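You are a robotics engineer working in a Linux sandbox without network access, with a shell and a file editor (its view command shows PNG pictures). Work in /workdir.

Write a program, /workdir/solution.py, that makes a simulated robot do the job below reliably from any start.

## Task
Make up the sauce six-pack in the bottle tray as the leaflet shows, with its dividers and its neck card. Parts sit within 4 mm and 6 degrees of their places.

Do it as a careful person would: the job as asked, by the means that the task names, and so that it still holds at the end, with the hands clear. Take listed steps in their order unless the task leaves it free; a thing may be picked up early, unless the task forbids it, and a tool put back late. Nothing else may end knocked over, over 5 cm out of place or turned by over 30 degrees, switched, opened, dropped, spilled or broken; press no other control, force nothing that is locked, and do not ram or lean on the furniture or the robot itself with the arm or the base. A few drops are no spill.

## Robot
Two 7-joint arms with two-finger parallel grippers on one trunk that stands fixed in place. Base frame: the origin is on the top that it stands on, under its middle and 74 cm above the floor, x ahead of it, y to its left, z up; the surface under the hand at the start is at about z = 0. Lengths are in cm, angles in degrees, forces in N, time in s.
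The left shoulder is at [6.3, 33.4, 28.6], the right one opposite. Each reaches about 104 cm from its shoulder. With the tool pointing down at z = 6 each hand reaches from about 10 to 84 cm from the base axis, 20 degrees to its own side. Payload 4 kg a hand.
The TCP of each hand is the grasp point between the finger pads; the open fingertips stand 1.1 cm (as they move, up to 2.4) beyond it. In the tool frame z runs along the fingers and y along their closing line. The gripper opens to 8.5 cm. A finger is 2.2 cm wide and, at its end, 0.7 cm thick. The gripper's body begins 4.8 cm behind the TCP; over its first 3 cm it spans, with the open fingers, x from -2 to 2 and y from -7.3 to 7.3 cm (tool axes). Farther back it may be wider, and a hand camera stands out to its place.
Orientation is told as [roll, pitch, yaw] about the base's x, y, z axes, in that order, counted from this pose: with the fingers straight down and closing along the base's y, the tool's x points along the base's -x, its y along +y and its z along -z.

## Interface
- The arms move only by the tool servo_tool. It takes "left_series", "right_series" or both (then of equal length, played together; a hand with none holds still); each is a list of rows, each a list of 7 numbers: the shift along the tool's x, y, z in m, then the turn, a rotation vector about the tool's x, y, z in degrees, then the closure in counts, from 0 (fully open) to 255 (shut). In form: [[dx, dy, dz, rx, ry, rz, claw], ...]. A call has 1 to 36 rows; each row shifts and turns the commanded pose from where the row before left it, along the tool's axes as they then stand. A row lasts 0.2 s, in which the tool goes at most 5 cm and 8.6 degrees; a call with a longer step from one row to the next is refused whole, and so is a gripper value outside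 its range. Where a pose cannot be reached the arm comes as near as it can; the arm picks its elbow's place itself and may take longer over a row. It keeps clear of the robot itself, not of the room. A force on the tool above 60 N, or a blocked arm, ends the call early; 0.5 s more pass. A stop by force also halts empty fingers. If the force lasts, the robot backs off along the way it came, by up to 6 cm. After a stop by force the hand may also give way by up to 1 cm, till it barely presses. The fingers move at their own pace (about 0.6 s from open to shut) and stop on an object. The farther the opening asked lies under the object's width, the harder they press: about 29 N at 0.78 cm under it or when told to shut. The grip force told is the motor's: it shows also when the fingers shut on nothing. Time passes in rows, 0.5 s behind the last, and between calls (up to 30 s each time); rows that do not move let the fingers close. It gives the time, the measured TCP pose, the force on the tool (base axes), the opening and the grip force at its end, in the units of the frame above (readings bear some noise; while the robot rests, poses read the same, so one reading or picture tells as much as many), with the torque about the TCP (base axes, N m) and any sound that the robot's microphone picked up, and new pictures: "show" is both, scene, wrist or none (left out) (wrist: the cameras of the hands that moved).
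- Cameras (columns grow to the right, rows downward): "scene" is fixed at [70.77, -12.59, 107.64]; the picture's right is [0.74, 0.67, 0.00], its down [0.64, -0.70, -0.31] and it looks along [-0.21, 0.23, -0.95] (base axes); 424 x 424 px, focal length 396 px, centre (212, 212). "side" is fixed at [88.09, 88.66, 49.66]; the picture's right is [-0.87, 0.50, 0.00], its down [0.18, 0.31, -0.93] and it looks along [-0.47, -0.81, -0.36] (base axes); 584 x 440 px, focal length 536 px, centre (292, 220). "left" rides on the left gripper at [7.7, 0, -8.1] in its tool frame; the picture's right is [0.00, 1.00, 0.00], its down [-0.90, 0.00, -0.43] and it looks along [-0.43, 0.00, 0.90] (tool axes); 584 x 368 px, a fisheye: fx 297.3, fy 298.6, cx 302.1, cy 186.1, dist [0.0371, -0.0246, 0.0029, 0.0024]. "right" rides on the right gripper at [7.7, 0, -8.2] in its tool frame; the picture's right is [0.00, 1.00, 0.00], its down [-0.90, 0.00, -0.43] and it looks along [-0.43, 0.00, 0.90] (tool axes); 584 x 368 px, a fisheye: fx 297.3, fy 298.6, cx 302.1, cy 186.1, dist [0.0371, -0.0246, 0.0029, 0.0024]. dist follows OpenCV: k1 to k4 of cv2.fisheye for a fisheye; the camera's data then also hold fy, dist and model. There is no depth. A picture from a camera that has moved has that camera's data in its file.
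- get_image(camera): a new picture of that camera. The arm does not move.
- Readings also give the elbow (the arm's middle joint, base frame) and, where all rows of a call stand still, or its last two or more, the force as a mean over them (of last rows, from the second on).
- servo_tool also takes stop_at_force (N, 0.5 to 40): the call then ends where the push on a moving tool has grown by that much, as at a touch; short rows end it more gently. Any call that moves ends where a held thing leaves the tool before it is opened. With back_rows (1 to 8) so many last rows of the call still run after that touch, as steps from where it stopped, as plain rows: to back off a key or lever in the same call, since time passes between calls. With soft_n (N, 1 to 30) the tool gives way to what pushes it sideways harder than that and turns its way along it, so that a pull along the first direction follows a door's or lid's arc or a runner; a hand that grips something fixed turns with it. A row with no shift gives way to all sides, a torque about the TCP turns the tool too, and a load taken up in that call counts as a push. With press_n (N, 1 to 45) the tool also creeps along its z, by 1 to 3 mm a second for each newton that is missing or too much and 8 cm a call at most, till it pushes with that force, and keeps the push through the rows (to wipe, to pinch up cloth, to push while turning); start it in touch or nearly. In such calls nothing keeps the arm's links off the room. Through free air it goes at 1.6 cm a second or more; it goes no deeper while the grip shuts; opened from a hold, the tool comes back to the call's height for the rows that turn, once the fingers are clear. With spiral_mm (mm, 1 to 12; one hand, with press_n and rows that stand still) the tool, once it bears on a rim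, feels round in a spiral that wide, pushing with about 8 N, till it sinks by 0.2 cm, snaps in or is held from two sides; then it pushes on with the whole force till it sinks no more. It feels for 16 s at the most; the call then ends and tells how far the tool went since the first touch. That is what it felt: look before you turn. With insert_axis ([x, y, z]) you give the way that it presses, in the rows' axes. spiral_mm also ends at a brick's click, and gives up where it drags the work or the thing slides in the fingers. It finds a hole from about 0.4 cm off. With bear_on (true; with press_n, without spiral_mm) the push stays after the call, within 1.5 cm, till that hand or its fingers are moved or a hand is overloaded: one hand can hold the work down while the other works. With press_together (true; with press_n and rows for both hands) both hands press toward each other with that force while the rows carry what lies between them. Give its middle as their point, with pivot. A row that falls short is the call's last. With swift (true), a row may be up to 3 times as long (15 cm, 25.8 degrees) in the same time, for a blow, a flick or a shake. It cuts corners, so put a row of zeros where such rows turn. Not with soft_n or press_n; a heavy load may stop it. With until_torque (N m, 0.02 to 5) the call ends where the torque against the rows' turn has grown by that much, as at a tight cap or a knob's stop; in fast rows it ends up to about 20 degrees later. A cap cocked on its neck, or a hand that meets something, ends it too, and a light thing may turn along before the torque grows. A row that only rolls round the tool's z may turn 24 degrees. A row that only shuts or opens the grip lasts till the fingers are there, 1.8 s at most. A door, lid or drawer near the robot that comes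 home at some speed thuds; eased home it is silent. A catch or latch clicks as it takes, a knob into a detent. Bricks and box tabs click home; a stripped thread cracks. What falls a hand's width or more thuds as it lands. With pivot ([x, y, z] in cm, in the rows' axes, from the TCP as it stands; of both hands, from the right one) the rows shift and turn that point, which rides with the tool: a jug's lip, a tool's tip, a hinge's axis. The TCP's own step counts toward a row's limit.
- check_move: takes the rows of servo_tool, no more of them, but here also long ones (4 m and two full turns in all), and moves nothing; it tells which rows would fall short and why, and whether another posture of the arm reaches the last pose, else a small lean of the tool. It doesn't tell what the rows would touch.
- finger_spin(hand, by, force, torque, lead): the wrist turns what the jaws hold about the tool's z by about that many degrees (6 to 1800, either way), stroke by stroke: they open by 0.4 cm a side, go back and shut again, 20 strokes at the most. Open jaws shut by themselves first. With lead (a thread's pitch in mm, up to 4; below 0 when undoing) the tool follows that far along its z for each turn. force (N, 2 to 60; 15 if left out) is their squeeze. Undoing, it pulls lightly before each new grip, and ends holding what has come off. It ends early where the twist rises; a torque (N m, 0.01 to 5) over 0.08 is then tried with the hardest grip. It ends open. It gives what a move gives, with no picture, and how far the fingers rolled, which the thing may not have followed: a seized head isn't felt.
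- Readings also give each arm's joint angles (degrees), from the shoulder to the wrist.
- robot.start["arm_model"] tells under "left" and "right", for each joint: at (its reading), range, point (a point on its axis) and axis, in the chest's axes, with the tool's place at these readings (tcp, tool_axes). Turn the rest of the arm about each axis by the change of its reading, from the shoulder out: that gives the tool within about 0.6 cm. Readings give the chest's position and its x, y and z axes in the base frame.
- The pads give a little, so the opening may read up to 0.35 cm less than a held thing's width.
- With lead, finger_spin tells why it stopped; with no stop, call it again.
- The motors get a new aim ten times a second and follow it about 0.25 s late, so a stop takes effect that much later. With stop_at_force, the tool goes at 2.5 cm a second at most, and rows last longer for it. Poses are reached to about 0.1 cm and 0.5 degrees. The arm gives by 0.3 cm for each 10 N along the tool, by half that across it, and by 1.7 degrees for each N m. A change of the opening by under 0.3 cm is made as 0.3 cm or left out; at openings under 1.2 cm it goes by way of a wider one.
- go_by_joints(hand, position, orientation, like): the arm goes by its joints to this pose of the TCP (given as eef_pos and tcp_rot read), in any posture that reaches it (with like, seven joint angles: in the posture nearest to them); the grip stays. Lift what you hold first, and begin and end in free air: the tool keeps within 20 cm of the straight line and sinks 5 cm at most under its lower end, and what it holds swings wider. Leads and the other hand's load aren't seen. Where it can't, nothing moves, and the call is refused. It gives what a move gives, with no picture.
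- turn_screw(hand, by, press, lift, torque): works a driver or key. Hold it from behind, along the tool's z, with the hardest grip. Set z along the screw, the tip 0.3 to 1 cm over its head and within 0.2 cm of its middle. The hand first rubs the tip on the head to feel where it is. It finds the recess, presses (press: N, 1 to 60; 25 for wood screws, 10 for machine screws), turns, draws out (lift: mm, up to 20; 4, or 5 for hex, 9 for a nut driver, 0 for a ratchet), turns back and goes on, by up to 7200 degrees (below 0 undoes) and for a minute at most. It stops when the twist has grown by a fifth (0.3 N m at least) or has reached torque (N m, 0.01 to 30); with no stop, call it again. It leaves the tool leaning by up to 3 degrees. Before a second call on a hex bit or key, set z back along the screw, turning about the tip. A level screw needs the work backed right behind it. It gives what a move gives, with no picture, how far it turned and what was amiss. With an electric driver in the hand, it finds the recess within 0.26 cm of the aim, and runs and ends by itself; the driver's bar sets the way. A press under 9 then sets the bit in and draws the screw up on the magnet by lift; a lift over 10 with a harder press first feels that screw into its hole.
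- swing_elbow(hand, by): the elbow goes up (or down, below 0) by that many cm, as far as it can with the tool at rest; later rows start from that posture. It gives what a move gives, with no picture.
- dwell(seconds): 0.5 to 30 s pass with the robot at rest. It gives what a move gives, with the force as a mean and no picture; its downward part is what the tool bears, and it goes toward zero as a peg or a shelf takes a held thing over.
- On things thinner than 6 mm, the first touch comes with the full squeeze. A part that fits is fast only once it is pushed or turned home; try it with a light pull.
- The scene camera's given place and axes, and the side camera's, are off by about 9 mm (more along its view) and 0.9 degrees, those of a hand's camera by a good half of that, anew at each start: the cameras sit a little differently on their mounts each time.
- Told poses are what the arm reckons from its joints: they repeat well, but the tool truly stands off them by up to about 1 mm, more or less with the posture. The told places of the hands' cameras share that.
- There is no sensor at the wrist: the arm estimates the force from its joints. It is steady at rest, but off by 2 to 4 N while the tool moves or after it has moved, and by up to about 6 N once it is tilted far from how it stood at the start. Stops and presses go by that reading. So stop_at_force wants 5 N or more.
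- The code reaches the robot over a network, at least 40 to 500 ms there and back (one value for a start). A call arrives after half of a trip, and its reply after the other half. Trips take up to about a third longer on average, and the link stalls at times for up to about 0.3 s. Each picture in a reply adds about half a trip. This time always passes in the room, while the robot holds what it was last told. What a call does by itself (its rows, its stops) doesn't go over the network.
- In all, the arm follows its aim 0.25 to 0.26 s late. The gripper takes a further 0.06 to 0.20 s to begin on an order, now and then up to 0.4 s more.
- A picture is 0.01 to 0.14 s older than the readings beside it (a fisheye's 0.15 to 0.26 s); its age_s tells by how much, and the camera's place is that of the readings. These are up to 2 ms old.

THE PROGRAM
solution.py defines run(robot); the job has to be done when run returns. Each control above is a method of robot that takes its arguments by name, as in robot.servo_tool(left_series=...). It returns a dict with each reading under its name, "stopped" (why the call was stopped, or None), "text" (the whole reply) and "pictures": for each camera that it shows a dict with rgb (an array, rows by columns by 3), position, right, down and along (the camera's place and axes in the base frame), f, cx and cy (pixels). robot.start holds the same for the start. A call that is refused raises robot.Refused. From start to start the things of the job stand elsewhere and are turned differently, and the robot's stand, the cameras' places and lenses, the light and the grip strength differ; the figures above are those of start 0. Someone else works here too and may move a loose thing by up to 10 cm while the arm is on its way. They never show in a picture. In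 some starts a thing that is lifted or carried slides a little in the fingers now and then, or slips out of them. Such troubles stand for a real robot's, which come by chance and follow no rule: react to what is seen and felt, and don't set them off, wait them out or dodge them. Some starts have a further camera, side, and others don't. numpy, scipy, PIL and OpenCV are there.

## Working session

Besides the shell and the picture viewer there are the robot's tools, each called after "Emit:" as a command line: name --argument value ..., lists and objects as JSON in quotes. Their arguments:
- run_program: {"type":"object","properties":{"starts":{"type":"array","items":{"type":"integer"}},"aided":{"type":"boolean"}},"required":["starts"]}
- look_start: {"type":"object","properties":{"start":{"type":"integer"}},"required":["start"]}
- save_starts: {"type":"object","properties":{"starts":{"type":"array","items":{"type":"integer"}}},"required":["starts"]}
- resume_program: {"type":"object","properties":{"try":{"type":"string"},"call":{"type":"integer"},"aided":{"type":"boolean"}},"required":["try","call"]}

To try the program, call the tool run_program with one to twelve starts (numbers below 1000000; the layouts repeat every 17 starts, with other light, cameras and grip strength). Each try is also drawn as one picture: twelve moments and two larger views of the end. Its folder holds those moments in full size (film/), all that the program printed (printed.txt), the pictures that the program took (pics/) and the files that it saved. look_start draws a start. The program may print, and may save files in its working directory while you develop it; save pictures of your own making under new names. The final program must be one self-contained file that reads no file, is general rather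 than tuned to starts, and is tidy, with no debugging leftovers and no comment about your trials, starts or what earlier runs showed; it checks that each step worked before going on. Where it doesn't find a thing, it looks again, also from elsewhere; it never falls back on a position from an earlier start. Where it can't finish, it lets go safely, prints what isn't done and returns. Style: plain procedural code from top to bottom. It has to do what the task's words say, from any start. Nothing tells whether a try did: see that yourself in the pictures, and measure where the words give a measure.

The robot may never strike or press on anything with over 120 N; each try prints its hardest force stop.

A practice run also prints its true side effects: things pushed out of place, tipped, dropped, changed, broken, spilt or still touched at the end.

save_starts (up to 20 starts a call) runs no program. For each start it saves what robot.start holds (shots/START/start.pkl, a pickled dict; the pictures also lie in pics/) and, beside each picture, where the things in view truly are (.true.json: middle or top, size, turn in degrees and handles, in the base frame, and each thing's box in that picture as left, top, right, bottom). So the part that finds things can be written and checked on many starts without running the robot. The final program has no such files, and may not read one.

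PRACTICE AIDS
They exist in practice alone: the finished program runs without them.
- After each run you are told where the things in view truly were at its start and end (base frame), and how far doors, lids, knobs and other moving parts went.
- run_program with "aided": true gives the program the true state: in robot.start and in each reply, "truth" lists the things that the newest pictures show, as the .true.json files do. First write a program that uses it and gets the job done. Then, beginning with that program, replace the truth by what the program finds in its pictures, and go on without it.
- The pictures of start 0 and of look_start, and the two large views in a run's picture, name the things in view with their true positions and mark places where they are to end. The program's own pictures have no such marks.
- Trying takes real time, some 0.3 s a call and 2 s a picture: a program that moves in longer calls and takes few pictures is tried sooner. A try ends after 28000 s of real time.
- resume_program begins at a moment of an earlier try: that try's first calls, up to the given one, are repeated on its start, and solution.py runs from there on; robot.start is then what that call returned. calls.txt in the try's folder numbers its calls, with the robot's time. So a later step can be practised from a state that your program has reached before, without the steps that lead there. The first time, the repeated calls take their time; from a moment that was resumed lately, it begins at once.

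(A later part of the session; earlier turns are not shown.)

```bash
cd /workdir && ls && wc -l src/* && cat build.sh
```

```text
build.sh
dev
pics
runs
shots
solution.py
src
start0
tmp
  115 src/10_base.py
   54 src/15_shapes.py
  389 src/20_arm.py
  416 src/30_vision.py
  522 src/40_plan.py
  290 src/45_find.py
  318 src/50_job.py
 2104 total
#!/bin/bash
# ./build.sh [dev files...]
cd /workdir && cat src/*.py "$@" > solution.py && python -c "import ast;ast.parse(open('solution.py').read())" && wc -l solution.py
```

```bash
cd /workdir && cat src/10_base.py src/15_shapes.py
```

```text
"""Make up the sauce six-pack: dividers, bottles and neck card, in the leaflet's order.

Lengths are in cm. A pose is a 4 x 4 matrix in the base frame. The frame of a part has its
origin in the middle of its foot, x along its length and z up.
"""
import functools
import itertools
import time
import warnings

import cv2
import numpy as np
from numpy.lib.stride_tricks import sliding_window_view
from scipy.ndimage import uniform_filter
from scipy.spatial import ConvexHull
from scipy.spatial.transform import Rotation

warnings.filterwarnings("ignore", "Gimbal lock")

# ---------------------------------------------------------------- the parts

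PITCH = 5.3
PLY = 0.3
TRAY = (8.1, 5.45, 5.2)
TRAY_FRAME = (10.1, 7.45, 0.6)
TRAY_FLOOR = 0.3
RACK = (4.0, 5.6, 2.0)
RACK_GROOVES = (-4, 0, 4)
RACK_FLOOR = 0.6
DIVIDER_HEIGHT = 5.8
DIVIDER_HALF = {"long": 8.6, "short": 5.95}
BOTTLE_HEIGHT = 12.9
BOTTLE_RADIUS = 2.3
BOTTLE_SHOULDER = 7.4
CAP_RADIUS = 1.3
NECK_CARD = (7.8, 5.15, 6.4)
NECK_CARD_SEAT = 9.3
COLOURS = ("green", "red", "yellow")
NAMES = {"tray": "tray", "rack": "divider rack", "leaflet": "leaflet", "long": "long divider", "short": "short divider",
         "card": "neck card", **{colour: colour + " bottle" for colour in COLOURS}}

# The leaflet's steps: the part, and its place in the tray (x, y, z, yaw).
STEPS = [
    ("long", (0, 0, TRAY_FLOOR, 0)),
    ("short", (-PITCH / 2, 0, TRAY_FLOOR, 90)),
    ("short", (PITCH / 2, 0, TRAY_FLOOR, 90)),
    ("green", (0, PITCH / 2, TRAY_FLOOR, 0)),
    ("green", (0, -PITCH / 2, TRAY_FLOOR, 0)),
    ("red", (PITCH, PITCH / 2, TRAY_FLOOR, 0)),
    ("red", (-PITCH, -PITCH / 2, TRAY_FLOOR, 0)),
    ("yellow", (-PITCH, PITCH / 2, TRAY_FLOOR, 0)),
    ("yellow", (PITCH, -PITCH / 2, TRAY_FLOOR, 0)),
    ("card", (0, 0, NECK_CARD_SEAT, 0)),
]

HANDS = ("left", "right")
OPEN = 8.5
PICTURE_AGE = 0.3


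class Trouble(Exception):
    """A step that did not work."""


# ---------------------------------------------------------------- poses

def frame(x=0.0, y=0.0, z=0.0, yaw=0.0, pitch=0.0, roll=0.0):
    T = np.eye(4)
    T[:3, :3] = Rotation.from_euler("xyz", [roll, pitch, yaw], degrees=True).as_matrix()
    T[:3, 3] = x, y, z
    return T


DOWN = frame(pitch=180)
inv = np.linalg.inv


def nudge(v):
    """The pose of a shift v[:3] and a rotation vector v[3:] in degrees."""
    T = np.eye(4)
    T[:3, :3] = cv2.Rodrigues(np.radians(np.asarray(v[3:6], float)))[0]
    T[:3, 3] = v[:3]
    return T


def twist(T):
    """The inverse of nudge."""
    return np.r_[T[:3, 3], Rotation.from_matrix(T[:3, :3]).as_rotvec(degrees=True)]


def carry(T, points):
    return np.asarray(points, float) @ T[:3, :3].T + T[:3, 3]


def raised(T, height):
    T = np.array(T)
    T[..., 2, 3] += height
    return T


def yaw_of(T):
    return np.degrees(np.arctan2(T[1, 0], T[0, 0]))


def lean_of(T):
    return np.degrees(np.arccos(np.clip(T[..., 2, 2], -1, 1)))


def norm(v):
    return np.sqrt(np.sum(np.square(v), axis=-1))


def upright(T, z):
    """The same pose, standing straight at a height."""
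    return frame(T[0, 3], T[1, 3], z, yaw_of(T))


# ---------------------------------------------------------------- shapes

def slab(*sections):
    """The corners of a convex piece, from its level sections (half length, half width, height)."""
    return np.array([(a * x, b * y, z) for x, y, z in sections for a in (-1, 1) for b in (-1, 1)], float)


def lathe(*sections):
    """Points on a convex round piece, from its sections (radius, height)."""
    return np.array([(r * np.cos(a), r * np.sin(a), z) for r, z in sections for a in np.radians(range(0, 360, 15))])


def block(x, y, z):
    return slab((x, y, 0), (x, y, z))


def divider_shape(half):
    body = half - 0.9
    return [slab((body - 0.4, 0.15, 0), (body, 0.15, 0.8), (body, 0.15, 3.2)),
            slab((half, 0.15, 3.1), (half, 0.15, DIVIDER_HEIGHT))]


# Each kind of thing as a camera sees it: a union of convex pieces, less its holes.
BOTTLE = [lathe((2.15, 0), (2.23, 0.4), (2.23, 7.7), (1.85, 8.4), (1.06, 9.7)), lathe((1.06, 9), (1.06, 11.5)),
          lathe((1.25, 11.25), (1.25, BOTTLE_HEIGHT))]
LEAFLET_BOARD = frame(0, -9.63, 0, roll=-29.7)
SHAPES = {"tray": [block(*TRAY_FRAME), block(*TRAY)],
          "rack": [block(*RACK)],
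          "leaflet": [carry(LEAFLET_BOARD, block(21.2, 0.15, 30.6)), block(21.2, 9.63, 0.2)],
          "card": [block(*NECK_CARD[:2], 0.3), slab((5, 0.15, 0.3), (4.5, 0.15, 5.6), (3.7, 0.15, NECK_CARD[2]))],
          **{kind: divider_shape(half) for kind, half in DIVIDER_HALF.items()},
          **{colour: BOTTLE for colour in COLOURS}}
HOLES = {"card": [lathe((1.55, 0.15)) + (x, y, 0) for x in (-PITCH, 0, PITCH) for y in (-PITCH / 2, PITCH / 2)]}
HOLE_CENTRES = np.array([hole.mean(0) for hole in HOLES["card"]])
TRAY_WALLS = ([block(TRAY[0], 0.15, TRAY[2]) + (0, s * (TRAY[1] - 0.15), 0) for s in (-1, 1)]
              + [block(0.15, *TRAY[1:]) + (s * (TRAY[0] - 0.15), 0, 0) for s in (-1, 1)])


@functools.lru_cache(None)
def faces_of(kind):
    """The convex pieces of a thing, each with the planes of its faces."""
    pieces = [SHAPES[kind][0], *TRAY_WALLS] if kind == "tray" else SHAPES[kind]
    return [(piece, np.unique(ConvexHull(piece).equations.round(4), axis=0)) for piece in pieces]


def middle_of(kind):
    corners = np.concatenate(SHAPES[kind])
    return (corners.min(0) + corners.max(0)) / 2


def centre_of(thing):
    return carry(thing["pose"], middle_of(thing["kind"]))
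```

```bash
cd /workdir && cat src/50_job.py
```

```text
# ---------------------------------------------------------------- taking and placing

# Where to try next when a part meets a rim: shifts along and across the pads.
FEELS = [(0, 0), (0.25, 0), (-0.25, 0), (0, 0.2), (0, -0.2), (0.5, 0), (-0.5, 0)]
# How far a part may have slid down in the fingers. A stop higher above its place than that is a rim.
SLIDE = {"long": 1.3, "short": 1.3, "card": 1.3, **dict.fromkeys(COLOURS, 2.6)}
# The fingertips reach this much deeper for a divider that they take edge to edge, so as not to pass over it.
EDGE_DIP = 0.4
IN_LINE = 0.15


def holds(job, plan):
    return abs(opening_of(job, plan["hand"]) - plan["grip"]["width"] + 0.05) < 0.2 + 0.08 * plan["grip"]["width"]


def check_hold(job, plan):
    if not holds(job, plan):
        raise Trouble(f"the {NAMES[plan['part']['kind']]} is not in the hand")


def approach(job, plan):
    """Go above a part and look at it. Returns whether all is where the plan has it."""
    part, hand = plan["part"], plan["hand"]
    before = part["pose"]
    make_way(job, hand)
    set_grip(job, hand, plan["grip"]["around"])
    go(job, hand, plan["take"]["q"], solids_except(job))
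    views = [look(job, hand)]
    if notice_moved(job, views + fixed_views(job), movables(job)):
        return False
    just_found = part.pop("just found", False)
    if not is_level(before):
        return True
    if part["kind"] in DIVIDER_HALF or not stands(part) or not refit(job, part, views, (14, 7, 3, 2)):
        views += look_aside(job, hand)
        go(job, hand, plan["take"]["q"], solids_except(job))
        part["lost"] = not refit(job, part, views, (14, 7, 3, 2)) and not just_found
    corners = outline_points(part["kind"])
    return not part["lost"] and norm(carry(part["pose"], corners) - carry(before, corners)).max() < 0.7


def take(job, plan, lift=LIFT):
    """Close the hand on a part, get it from the other hand if that holds it, and lift it straight up."""
    part, hand = plan["part"], plan["hand"]
    plan["from"] = part["pose"]
    goal = tool_at(part["pose"], plan["take"])
    if not slide_to(job, hand, backed(goal, LIFT)):
        slide_to(job, hand, backed(goal, -EDGE_DIP * (plan["grip"]["width"] == DIVIDER_HEIGHT)), stop_at_force=12)
    if norm((tool_pose(job, hand) - goal)[:3, 3]) > 0.7:
        part["lost"] = True
        slide_to(job, hand, backed(goal, LIFT))
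        raise Trouble(f"the hand met something on its way to the {NAMES[part['kind']]}")
    set_grip(job, hand, 0)
    job["held"][hand] = plan
    check_hold(job, plan)
    giver = other_hand(hand)
    if giver in job["held"]:
        set_grip(job, giver, job["held"].pop(giver)["grip"]["around"])
        slide_to(job, giver, job["aim"][giver] @ frame(z=-LIFT))
        make_way(job, hand)
    stopped = slide_to(job, hand, raised(goal, lift), 2.0)
    check_hold(job, plan)
    if stopped and tool_pose(job, hand)[2, 3] < goal[2, 3] + lift / 2:
        slide_to(job, hand, goal, stop_at_force=10)
        let_go(job, plan, part["pose"])
        part["lost"] = True
        raise Trouble(f"the {NAMES[part['kind']]} does not come free")


def aim_at_tray(job, plan):
    """The tool pose that puts the held part in its place, after a last look from above it."""
    part, hand = plan["part"], plan["hand"]
    views = [look(job, hand)]
    if notice_moved(job, views, fittings(job)):
        raise Trouble("the tray is not as it was left")
    if plan["grip"]["width"] == PLY < opening_of(job, hand):
        raise Trouble(f"the {NAMES[part['kind']]} hangs askew in the fingers")
    tray, _, share = fitted(views, "tray", job["tray"]["pose"], doubt(0.1, 0.1, 0, 0, 0, 0.2), (4, 2))
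    place = tray["pose"] @ inv(job["tray"]["pose"]) @ plan["place"] if share > 0.5 else plan["place"]
    grip = plan["grip"]["tool"]
    if part["kind"] == "card":
        tool, slid = tool_pose(job, hand), doubt(0.3, 0.1, 0.4, 0.5, 4, 0.5, about=grip)
        card, _, share = fitted(scenes(job, views, part), "card", tool @ inv(grip), slid, (14, 7, 3, 2))
        grip = inv(card["pose"]) @ tool if share > 0.5 else grip
    return place @ plan["put"]["turn"] @ grip


def lower(job, plan, goal, feels):
    """Bring the held part down to a tool pose. Where it meets a rim, lift it a little and try beside that.

    Returns whether it got down.
    """
    hand = plan["hand"]
    height = LIFT
    for along, across in feels:
        side = goal[:3, 1]
        beside = frame(*(along * np.cross(side, (0, 0, 1)) + across * side)) @ goal
        slide_to(job, hand, backed(beside, height), 1.0)
        slide_to(job, hand, beside, stop_at_force=10)
        check_hold(job, plan)
        height = tool_pose(job, hand)[2, 3] - goal[2, 3]
        if height < SLIDE[plan["part"]["kind"]]:
            return True
        height += 0.8
        slide_to(job, hand, backed(beside, height))
    return False


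def let_go(job, plan, pose):
    hand = plan["hand"]
    set_grip(job, hand, plan["grip"]["release"])
    del job["held"][hand]
    plan["part"]["pose"] = pose
    slide_to(job, hand, backed(job["aim"][hand], LIFT))


def sits_right(job, part, hand):
    """Whether the hand's camera shows a part that was just put into the tray."""
    views = look_aside(job, hand) if part["kind"] in DIVIDER_HALF else []
    support, against = evidence(scenes(job, views or [look(job, hand)], part), part)
    return support > 1 and against < 0.5 + 0.3 * support


def transfer(job, plan):
    """Take a part and bring it where the plan wants it: to the tray, to a free spot or to the other hand."""
    part, hand, onward = plan["part"], plan["hand"], plan["onward"]
    take(job, plan)
    go(job, hand, plan["put"]["q"], solids_except(job, part), **burden(plan))
    check_hold(job, plan)
    if onward:
        part["pose"] = plan["place"]
        set_grip(job, onward["hand"], onward["grip"]["around"])
        go(job, onward["hand"], onward["take"]["q"], solids_except(job))
        check_hold(job, plan)
        transfer(job, onward)
        return
    final = is_seated(job, {**part, "pose": plan["place"]})
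    goal = aim_at_tray(job, plan) if final else tool_at(plan["place"], plan["put"])
    if not lower(job, plan, goal, FEELS if final else FEELS[:1]):
        slide_to(job, hand, backed(goal, LIFT))
        raise Trouble(f"the {NAMES[part['kind']]} does not go down into its place")
    let_go(job, plan, plan["place"])
    part["lost"] = final and not sits_right(job, part, hand)


def drag(job, plan):
    """Slide a fallen part with the fingertips, which bear on it or on the table unless they pass over the rack."""
    part, hand, hovers = plan["part"], plan["hand"], plan["grip"].get("hovers")
    job["drags"] -= 1
    goal = tool_at(drag_frame(part), plan["take"])
    slide_to(job, hand, backed(goal, LIFT))
    slide_to(job, hand, backed(goal, 0 if hovers else -1), 1.0, stop_at_force=6)
    if tool_pose(job, hand)[2, 3] < goal[2, 3] + 0.7:
        touch = {"stop_at_force": 10} if hovers else {"press_n": 8}
        slide_to(job, hand, frame(*plan["shift"]) @ job["aim"][hand], 0.4, **touch)
        part["pose"] = dragged(job, part, plan["shift"])
    slide_to(job, hand, backed(job["aim"][hand], LIFT))
    part["lost"] = True


def views_of_pack(job, count):
    return look_round(job, job["busy"], centre_of(job["tray"]) + (0, 0, 7), (24, 30, 36), count, solids_except(job))


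def stray_bottle(job):
    """The bottle that stands farthest out of line with the others, its place and how far it is off."""
    seated = [(thing, place) for kind, place in places(job) for thing in job["things"]
              if kind in COLOURS and sits_at(thing, kind, place)]
    seen = [{**thing, "pose": place} for thing, place in seated]
    fit(scenes(job, views_of_pack(job, 3)), seen, [doubt(0.2, 0.2, 0, 0, 0, 0)] * len(seen), (6, 3, 2, 2))
    offsets = np.array([thing["pose"][:3, 3] - place[:3, 3] for thing, (_, place) in zip(seen, seated)])
    offsets -= offsets.mean(0)
    worst = np.argmax(norm(offsets))
    return *seated[worst], offsets[worst]


def even_out(job):
    """Shift the most stray bottle, as the neck card only sinks fully on bottles in line. Returns whether they were."""
    bottle, place, offset = stray_bottle(job)
    ways = sum(ways_to_take(job, bottle).values(), []) if norm(offset) > IN_LINE else []
    if not ways:
        return True
    way = min(ways, key=lambda way: way["cost"] + (way["hand"] != job["busy"])
              + 25 * abs(tool_at(bottle["pose"], way)[:3, 1] @ offset))
    plan = {"part": bottle, "hand": way["hand"], "grip": way["grip"], "take": way, "place": place}
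    if approach(job, plan):
        take(job, plan, 0.4)
        goal = frame(*-offset) @ tool_at(bottle["pose"], way)
        slide_to(job, plan["hand"], backed(goal, 0.4))
        slide_to(job, plan["hand"], goal)
        let_go(job, plan, place)
    return False


def put_aside(job, plan):
    """Set a held part down on a free spot, or else where it came from."""
    part, hand = plan["part"], plan["hand"]
    spots = [spot @ frame(yaw=yaw) for spot in free_spots(job, part) for yaw in (0, 60, 120)]
    ways = ((way, spot) for spot in spots for way in options(job, hand, part, spot, [plan["grip"]], "release"))
    way, pose = min(itertools.islice(ways, 40), key=lambda entry: entry[0]["cost"],
                    default=(plan["take"], plan["from"]))
    make_way(job, hand)
    go(job, hand, way["q"], solids_except(job, part), burden(plan)["load"])
    lower(job, plan, tool_at(pose, way), FEELS[:1])
    let_go(job, plan, pose)


def rise_clear(job, hand):
    """Raise an empty hand until it is above everything near it."""
    room = surroundings(job, hand, opening_of(job, hand), solids_except(job))
    q, goal = joints(job, hand)[None], job["aim"][hand]
    for _ in range(15):
        higher, reached = track(room["arm"], q, raised(goal, 2)[None])
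        gap = ball_room(room["solids"], placed_balls(goal[None], room["balls"]))[0]
        if gap > 2 or not reached[0] or joint_room(room["arm"], higher).min() < 0.03:
            break
        q, goal = higher, raised(goal, 2)
    slide_to(job, hand, goal)


def free_hands(job):
    """After trouble: open the hands that have lost their part, and set down what is still held."""
    job["reading"] = job["robot"].dwell(seconds=0.5)
    for hand, plan in sorted(job["held"].items(), key=lambda entry: holds(job, entry[1])):
        if holds(job, plan):
            put_aside(job, plan)
        else:
            plan["part"]["pose"] = tool_pose(job, hand) @ inv(plan["grip"]["tool"])
            del job["held"][hand]
            set_grip(job, hand, plan["grip"]["around"])
            slide_to(job, hand, backed(job["aim"][hand], 4))
        plan["part"]["lost"] = True


def check_tray(job):
    """Look again at a tray that seemed gone, as a fallen part may have hidden it."""
    job["tray"]["lost"] = is_gone(job, job["tray"], views_of_pack(job, 3))
    if job["tray"]["lost"]:
        raise Trouble("the tray is out of its frame")


def pack_is_whole(job):
    """Look the finished pack over. Parts that are not in their places are marked as lost."""
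    in_sight = [thing for thing in job["things"] if thing["kind"] in ("tray", *COLOURS, "card")]
    return not notice_moved(job, views_of_pack(job, 2), in_sight)


def work_on(job):
    """Do the next thing that needs doing. Returns whether the pack is finished."""
    lost = [thing for thing in job["things"] if thing["lost"] and thing is not job["tray"]]
    if job["held"]:
        free_hands(job)
    elif lost or job["tray"]["lost"]:
        for hand in HANDS:
            rise_clear(job, hand)
        if lost:
            find_again(job, lost[0])
        else:
            check_tray(job)
    elif job["evenings"] and [kind for kind, _ in open_steps(job)] == ["card"]:
        job["evenings"] -= 1
        if even_out(job):
            job["evenings"] = 0
    elif open_steps(job):
        plan = plan_step(job, *open_steps(job)[0])
        if approach(job, plan):
            (transfer if plan["put"] else drag)(job, plan)
    else:
        return pack_is_whole(job)
    return False


def make_up(job):
    """Work until the pack is finished, or until the same step has gone wrong too often."""
    troubles = []
    for _ in range(150):
        try:
            if work_on(job):
                return
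        except Trouble as trouble:
            print(f"Trouble: {trouble}.")
            troubles.append((len(open_steps(job)), str(trouble)))
            if troubles.count(troubles[-1]) > (8 if job["held"] else 2):
                break


def withdraw(job):
    """Leave both hands empty and out of the way."""
    for hand in HANDS:
        if hand in job["held"]:
            slide_to(job, hand, raised(job["aim"][hand], -job["aim"][hand][2, 3]), stop_at_force=8)
            let_go(job, job["held"][hand], job["held"][hand]["from"])
        rise_clear(job, hand)
    try:
        for hand in HANDS:
            make_way(job, hand)
    except Trouble as trouble:
        print(f"Trouble: {trouble}.")


def run(robot):
    start = robot.start
    job = {"robot": robot, "reading": start, "arms": {hand: arm_model(start, hand) for hand in HANDS},
           "claw": dict.fromkeys(HANDS, 0), "mounts": {}, "things": [], "busy": None, "held": {},
           "evenings": 5, "drags": 10}
    job["fixed"] = fixed_solids(job["arms"])
    job["aim"] = {hand: tool_pose(job, hand) for hand in HANDS}
    try:
        survey(job)
    except Trouble as trouble:
        print(f"Nothing is done: {trouble}.")
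        return
    make_up(job)
    withdraw(job)
    left = ["tray"] * bool(job["tray"]["lost"]) + [NAMES[kind] for kind, _ in open_steps(job)]
    print("Not in place: " + ", ".join(left) + "." if left else "The six-pack is made up.")
```

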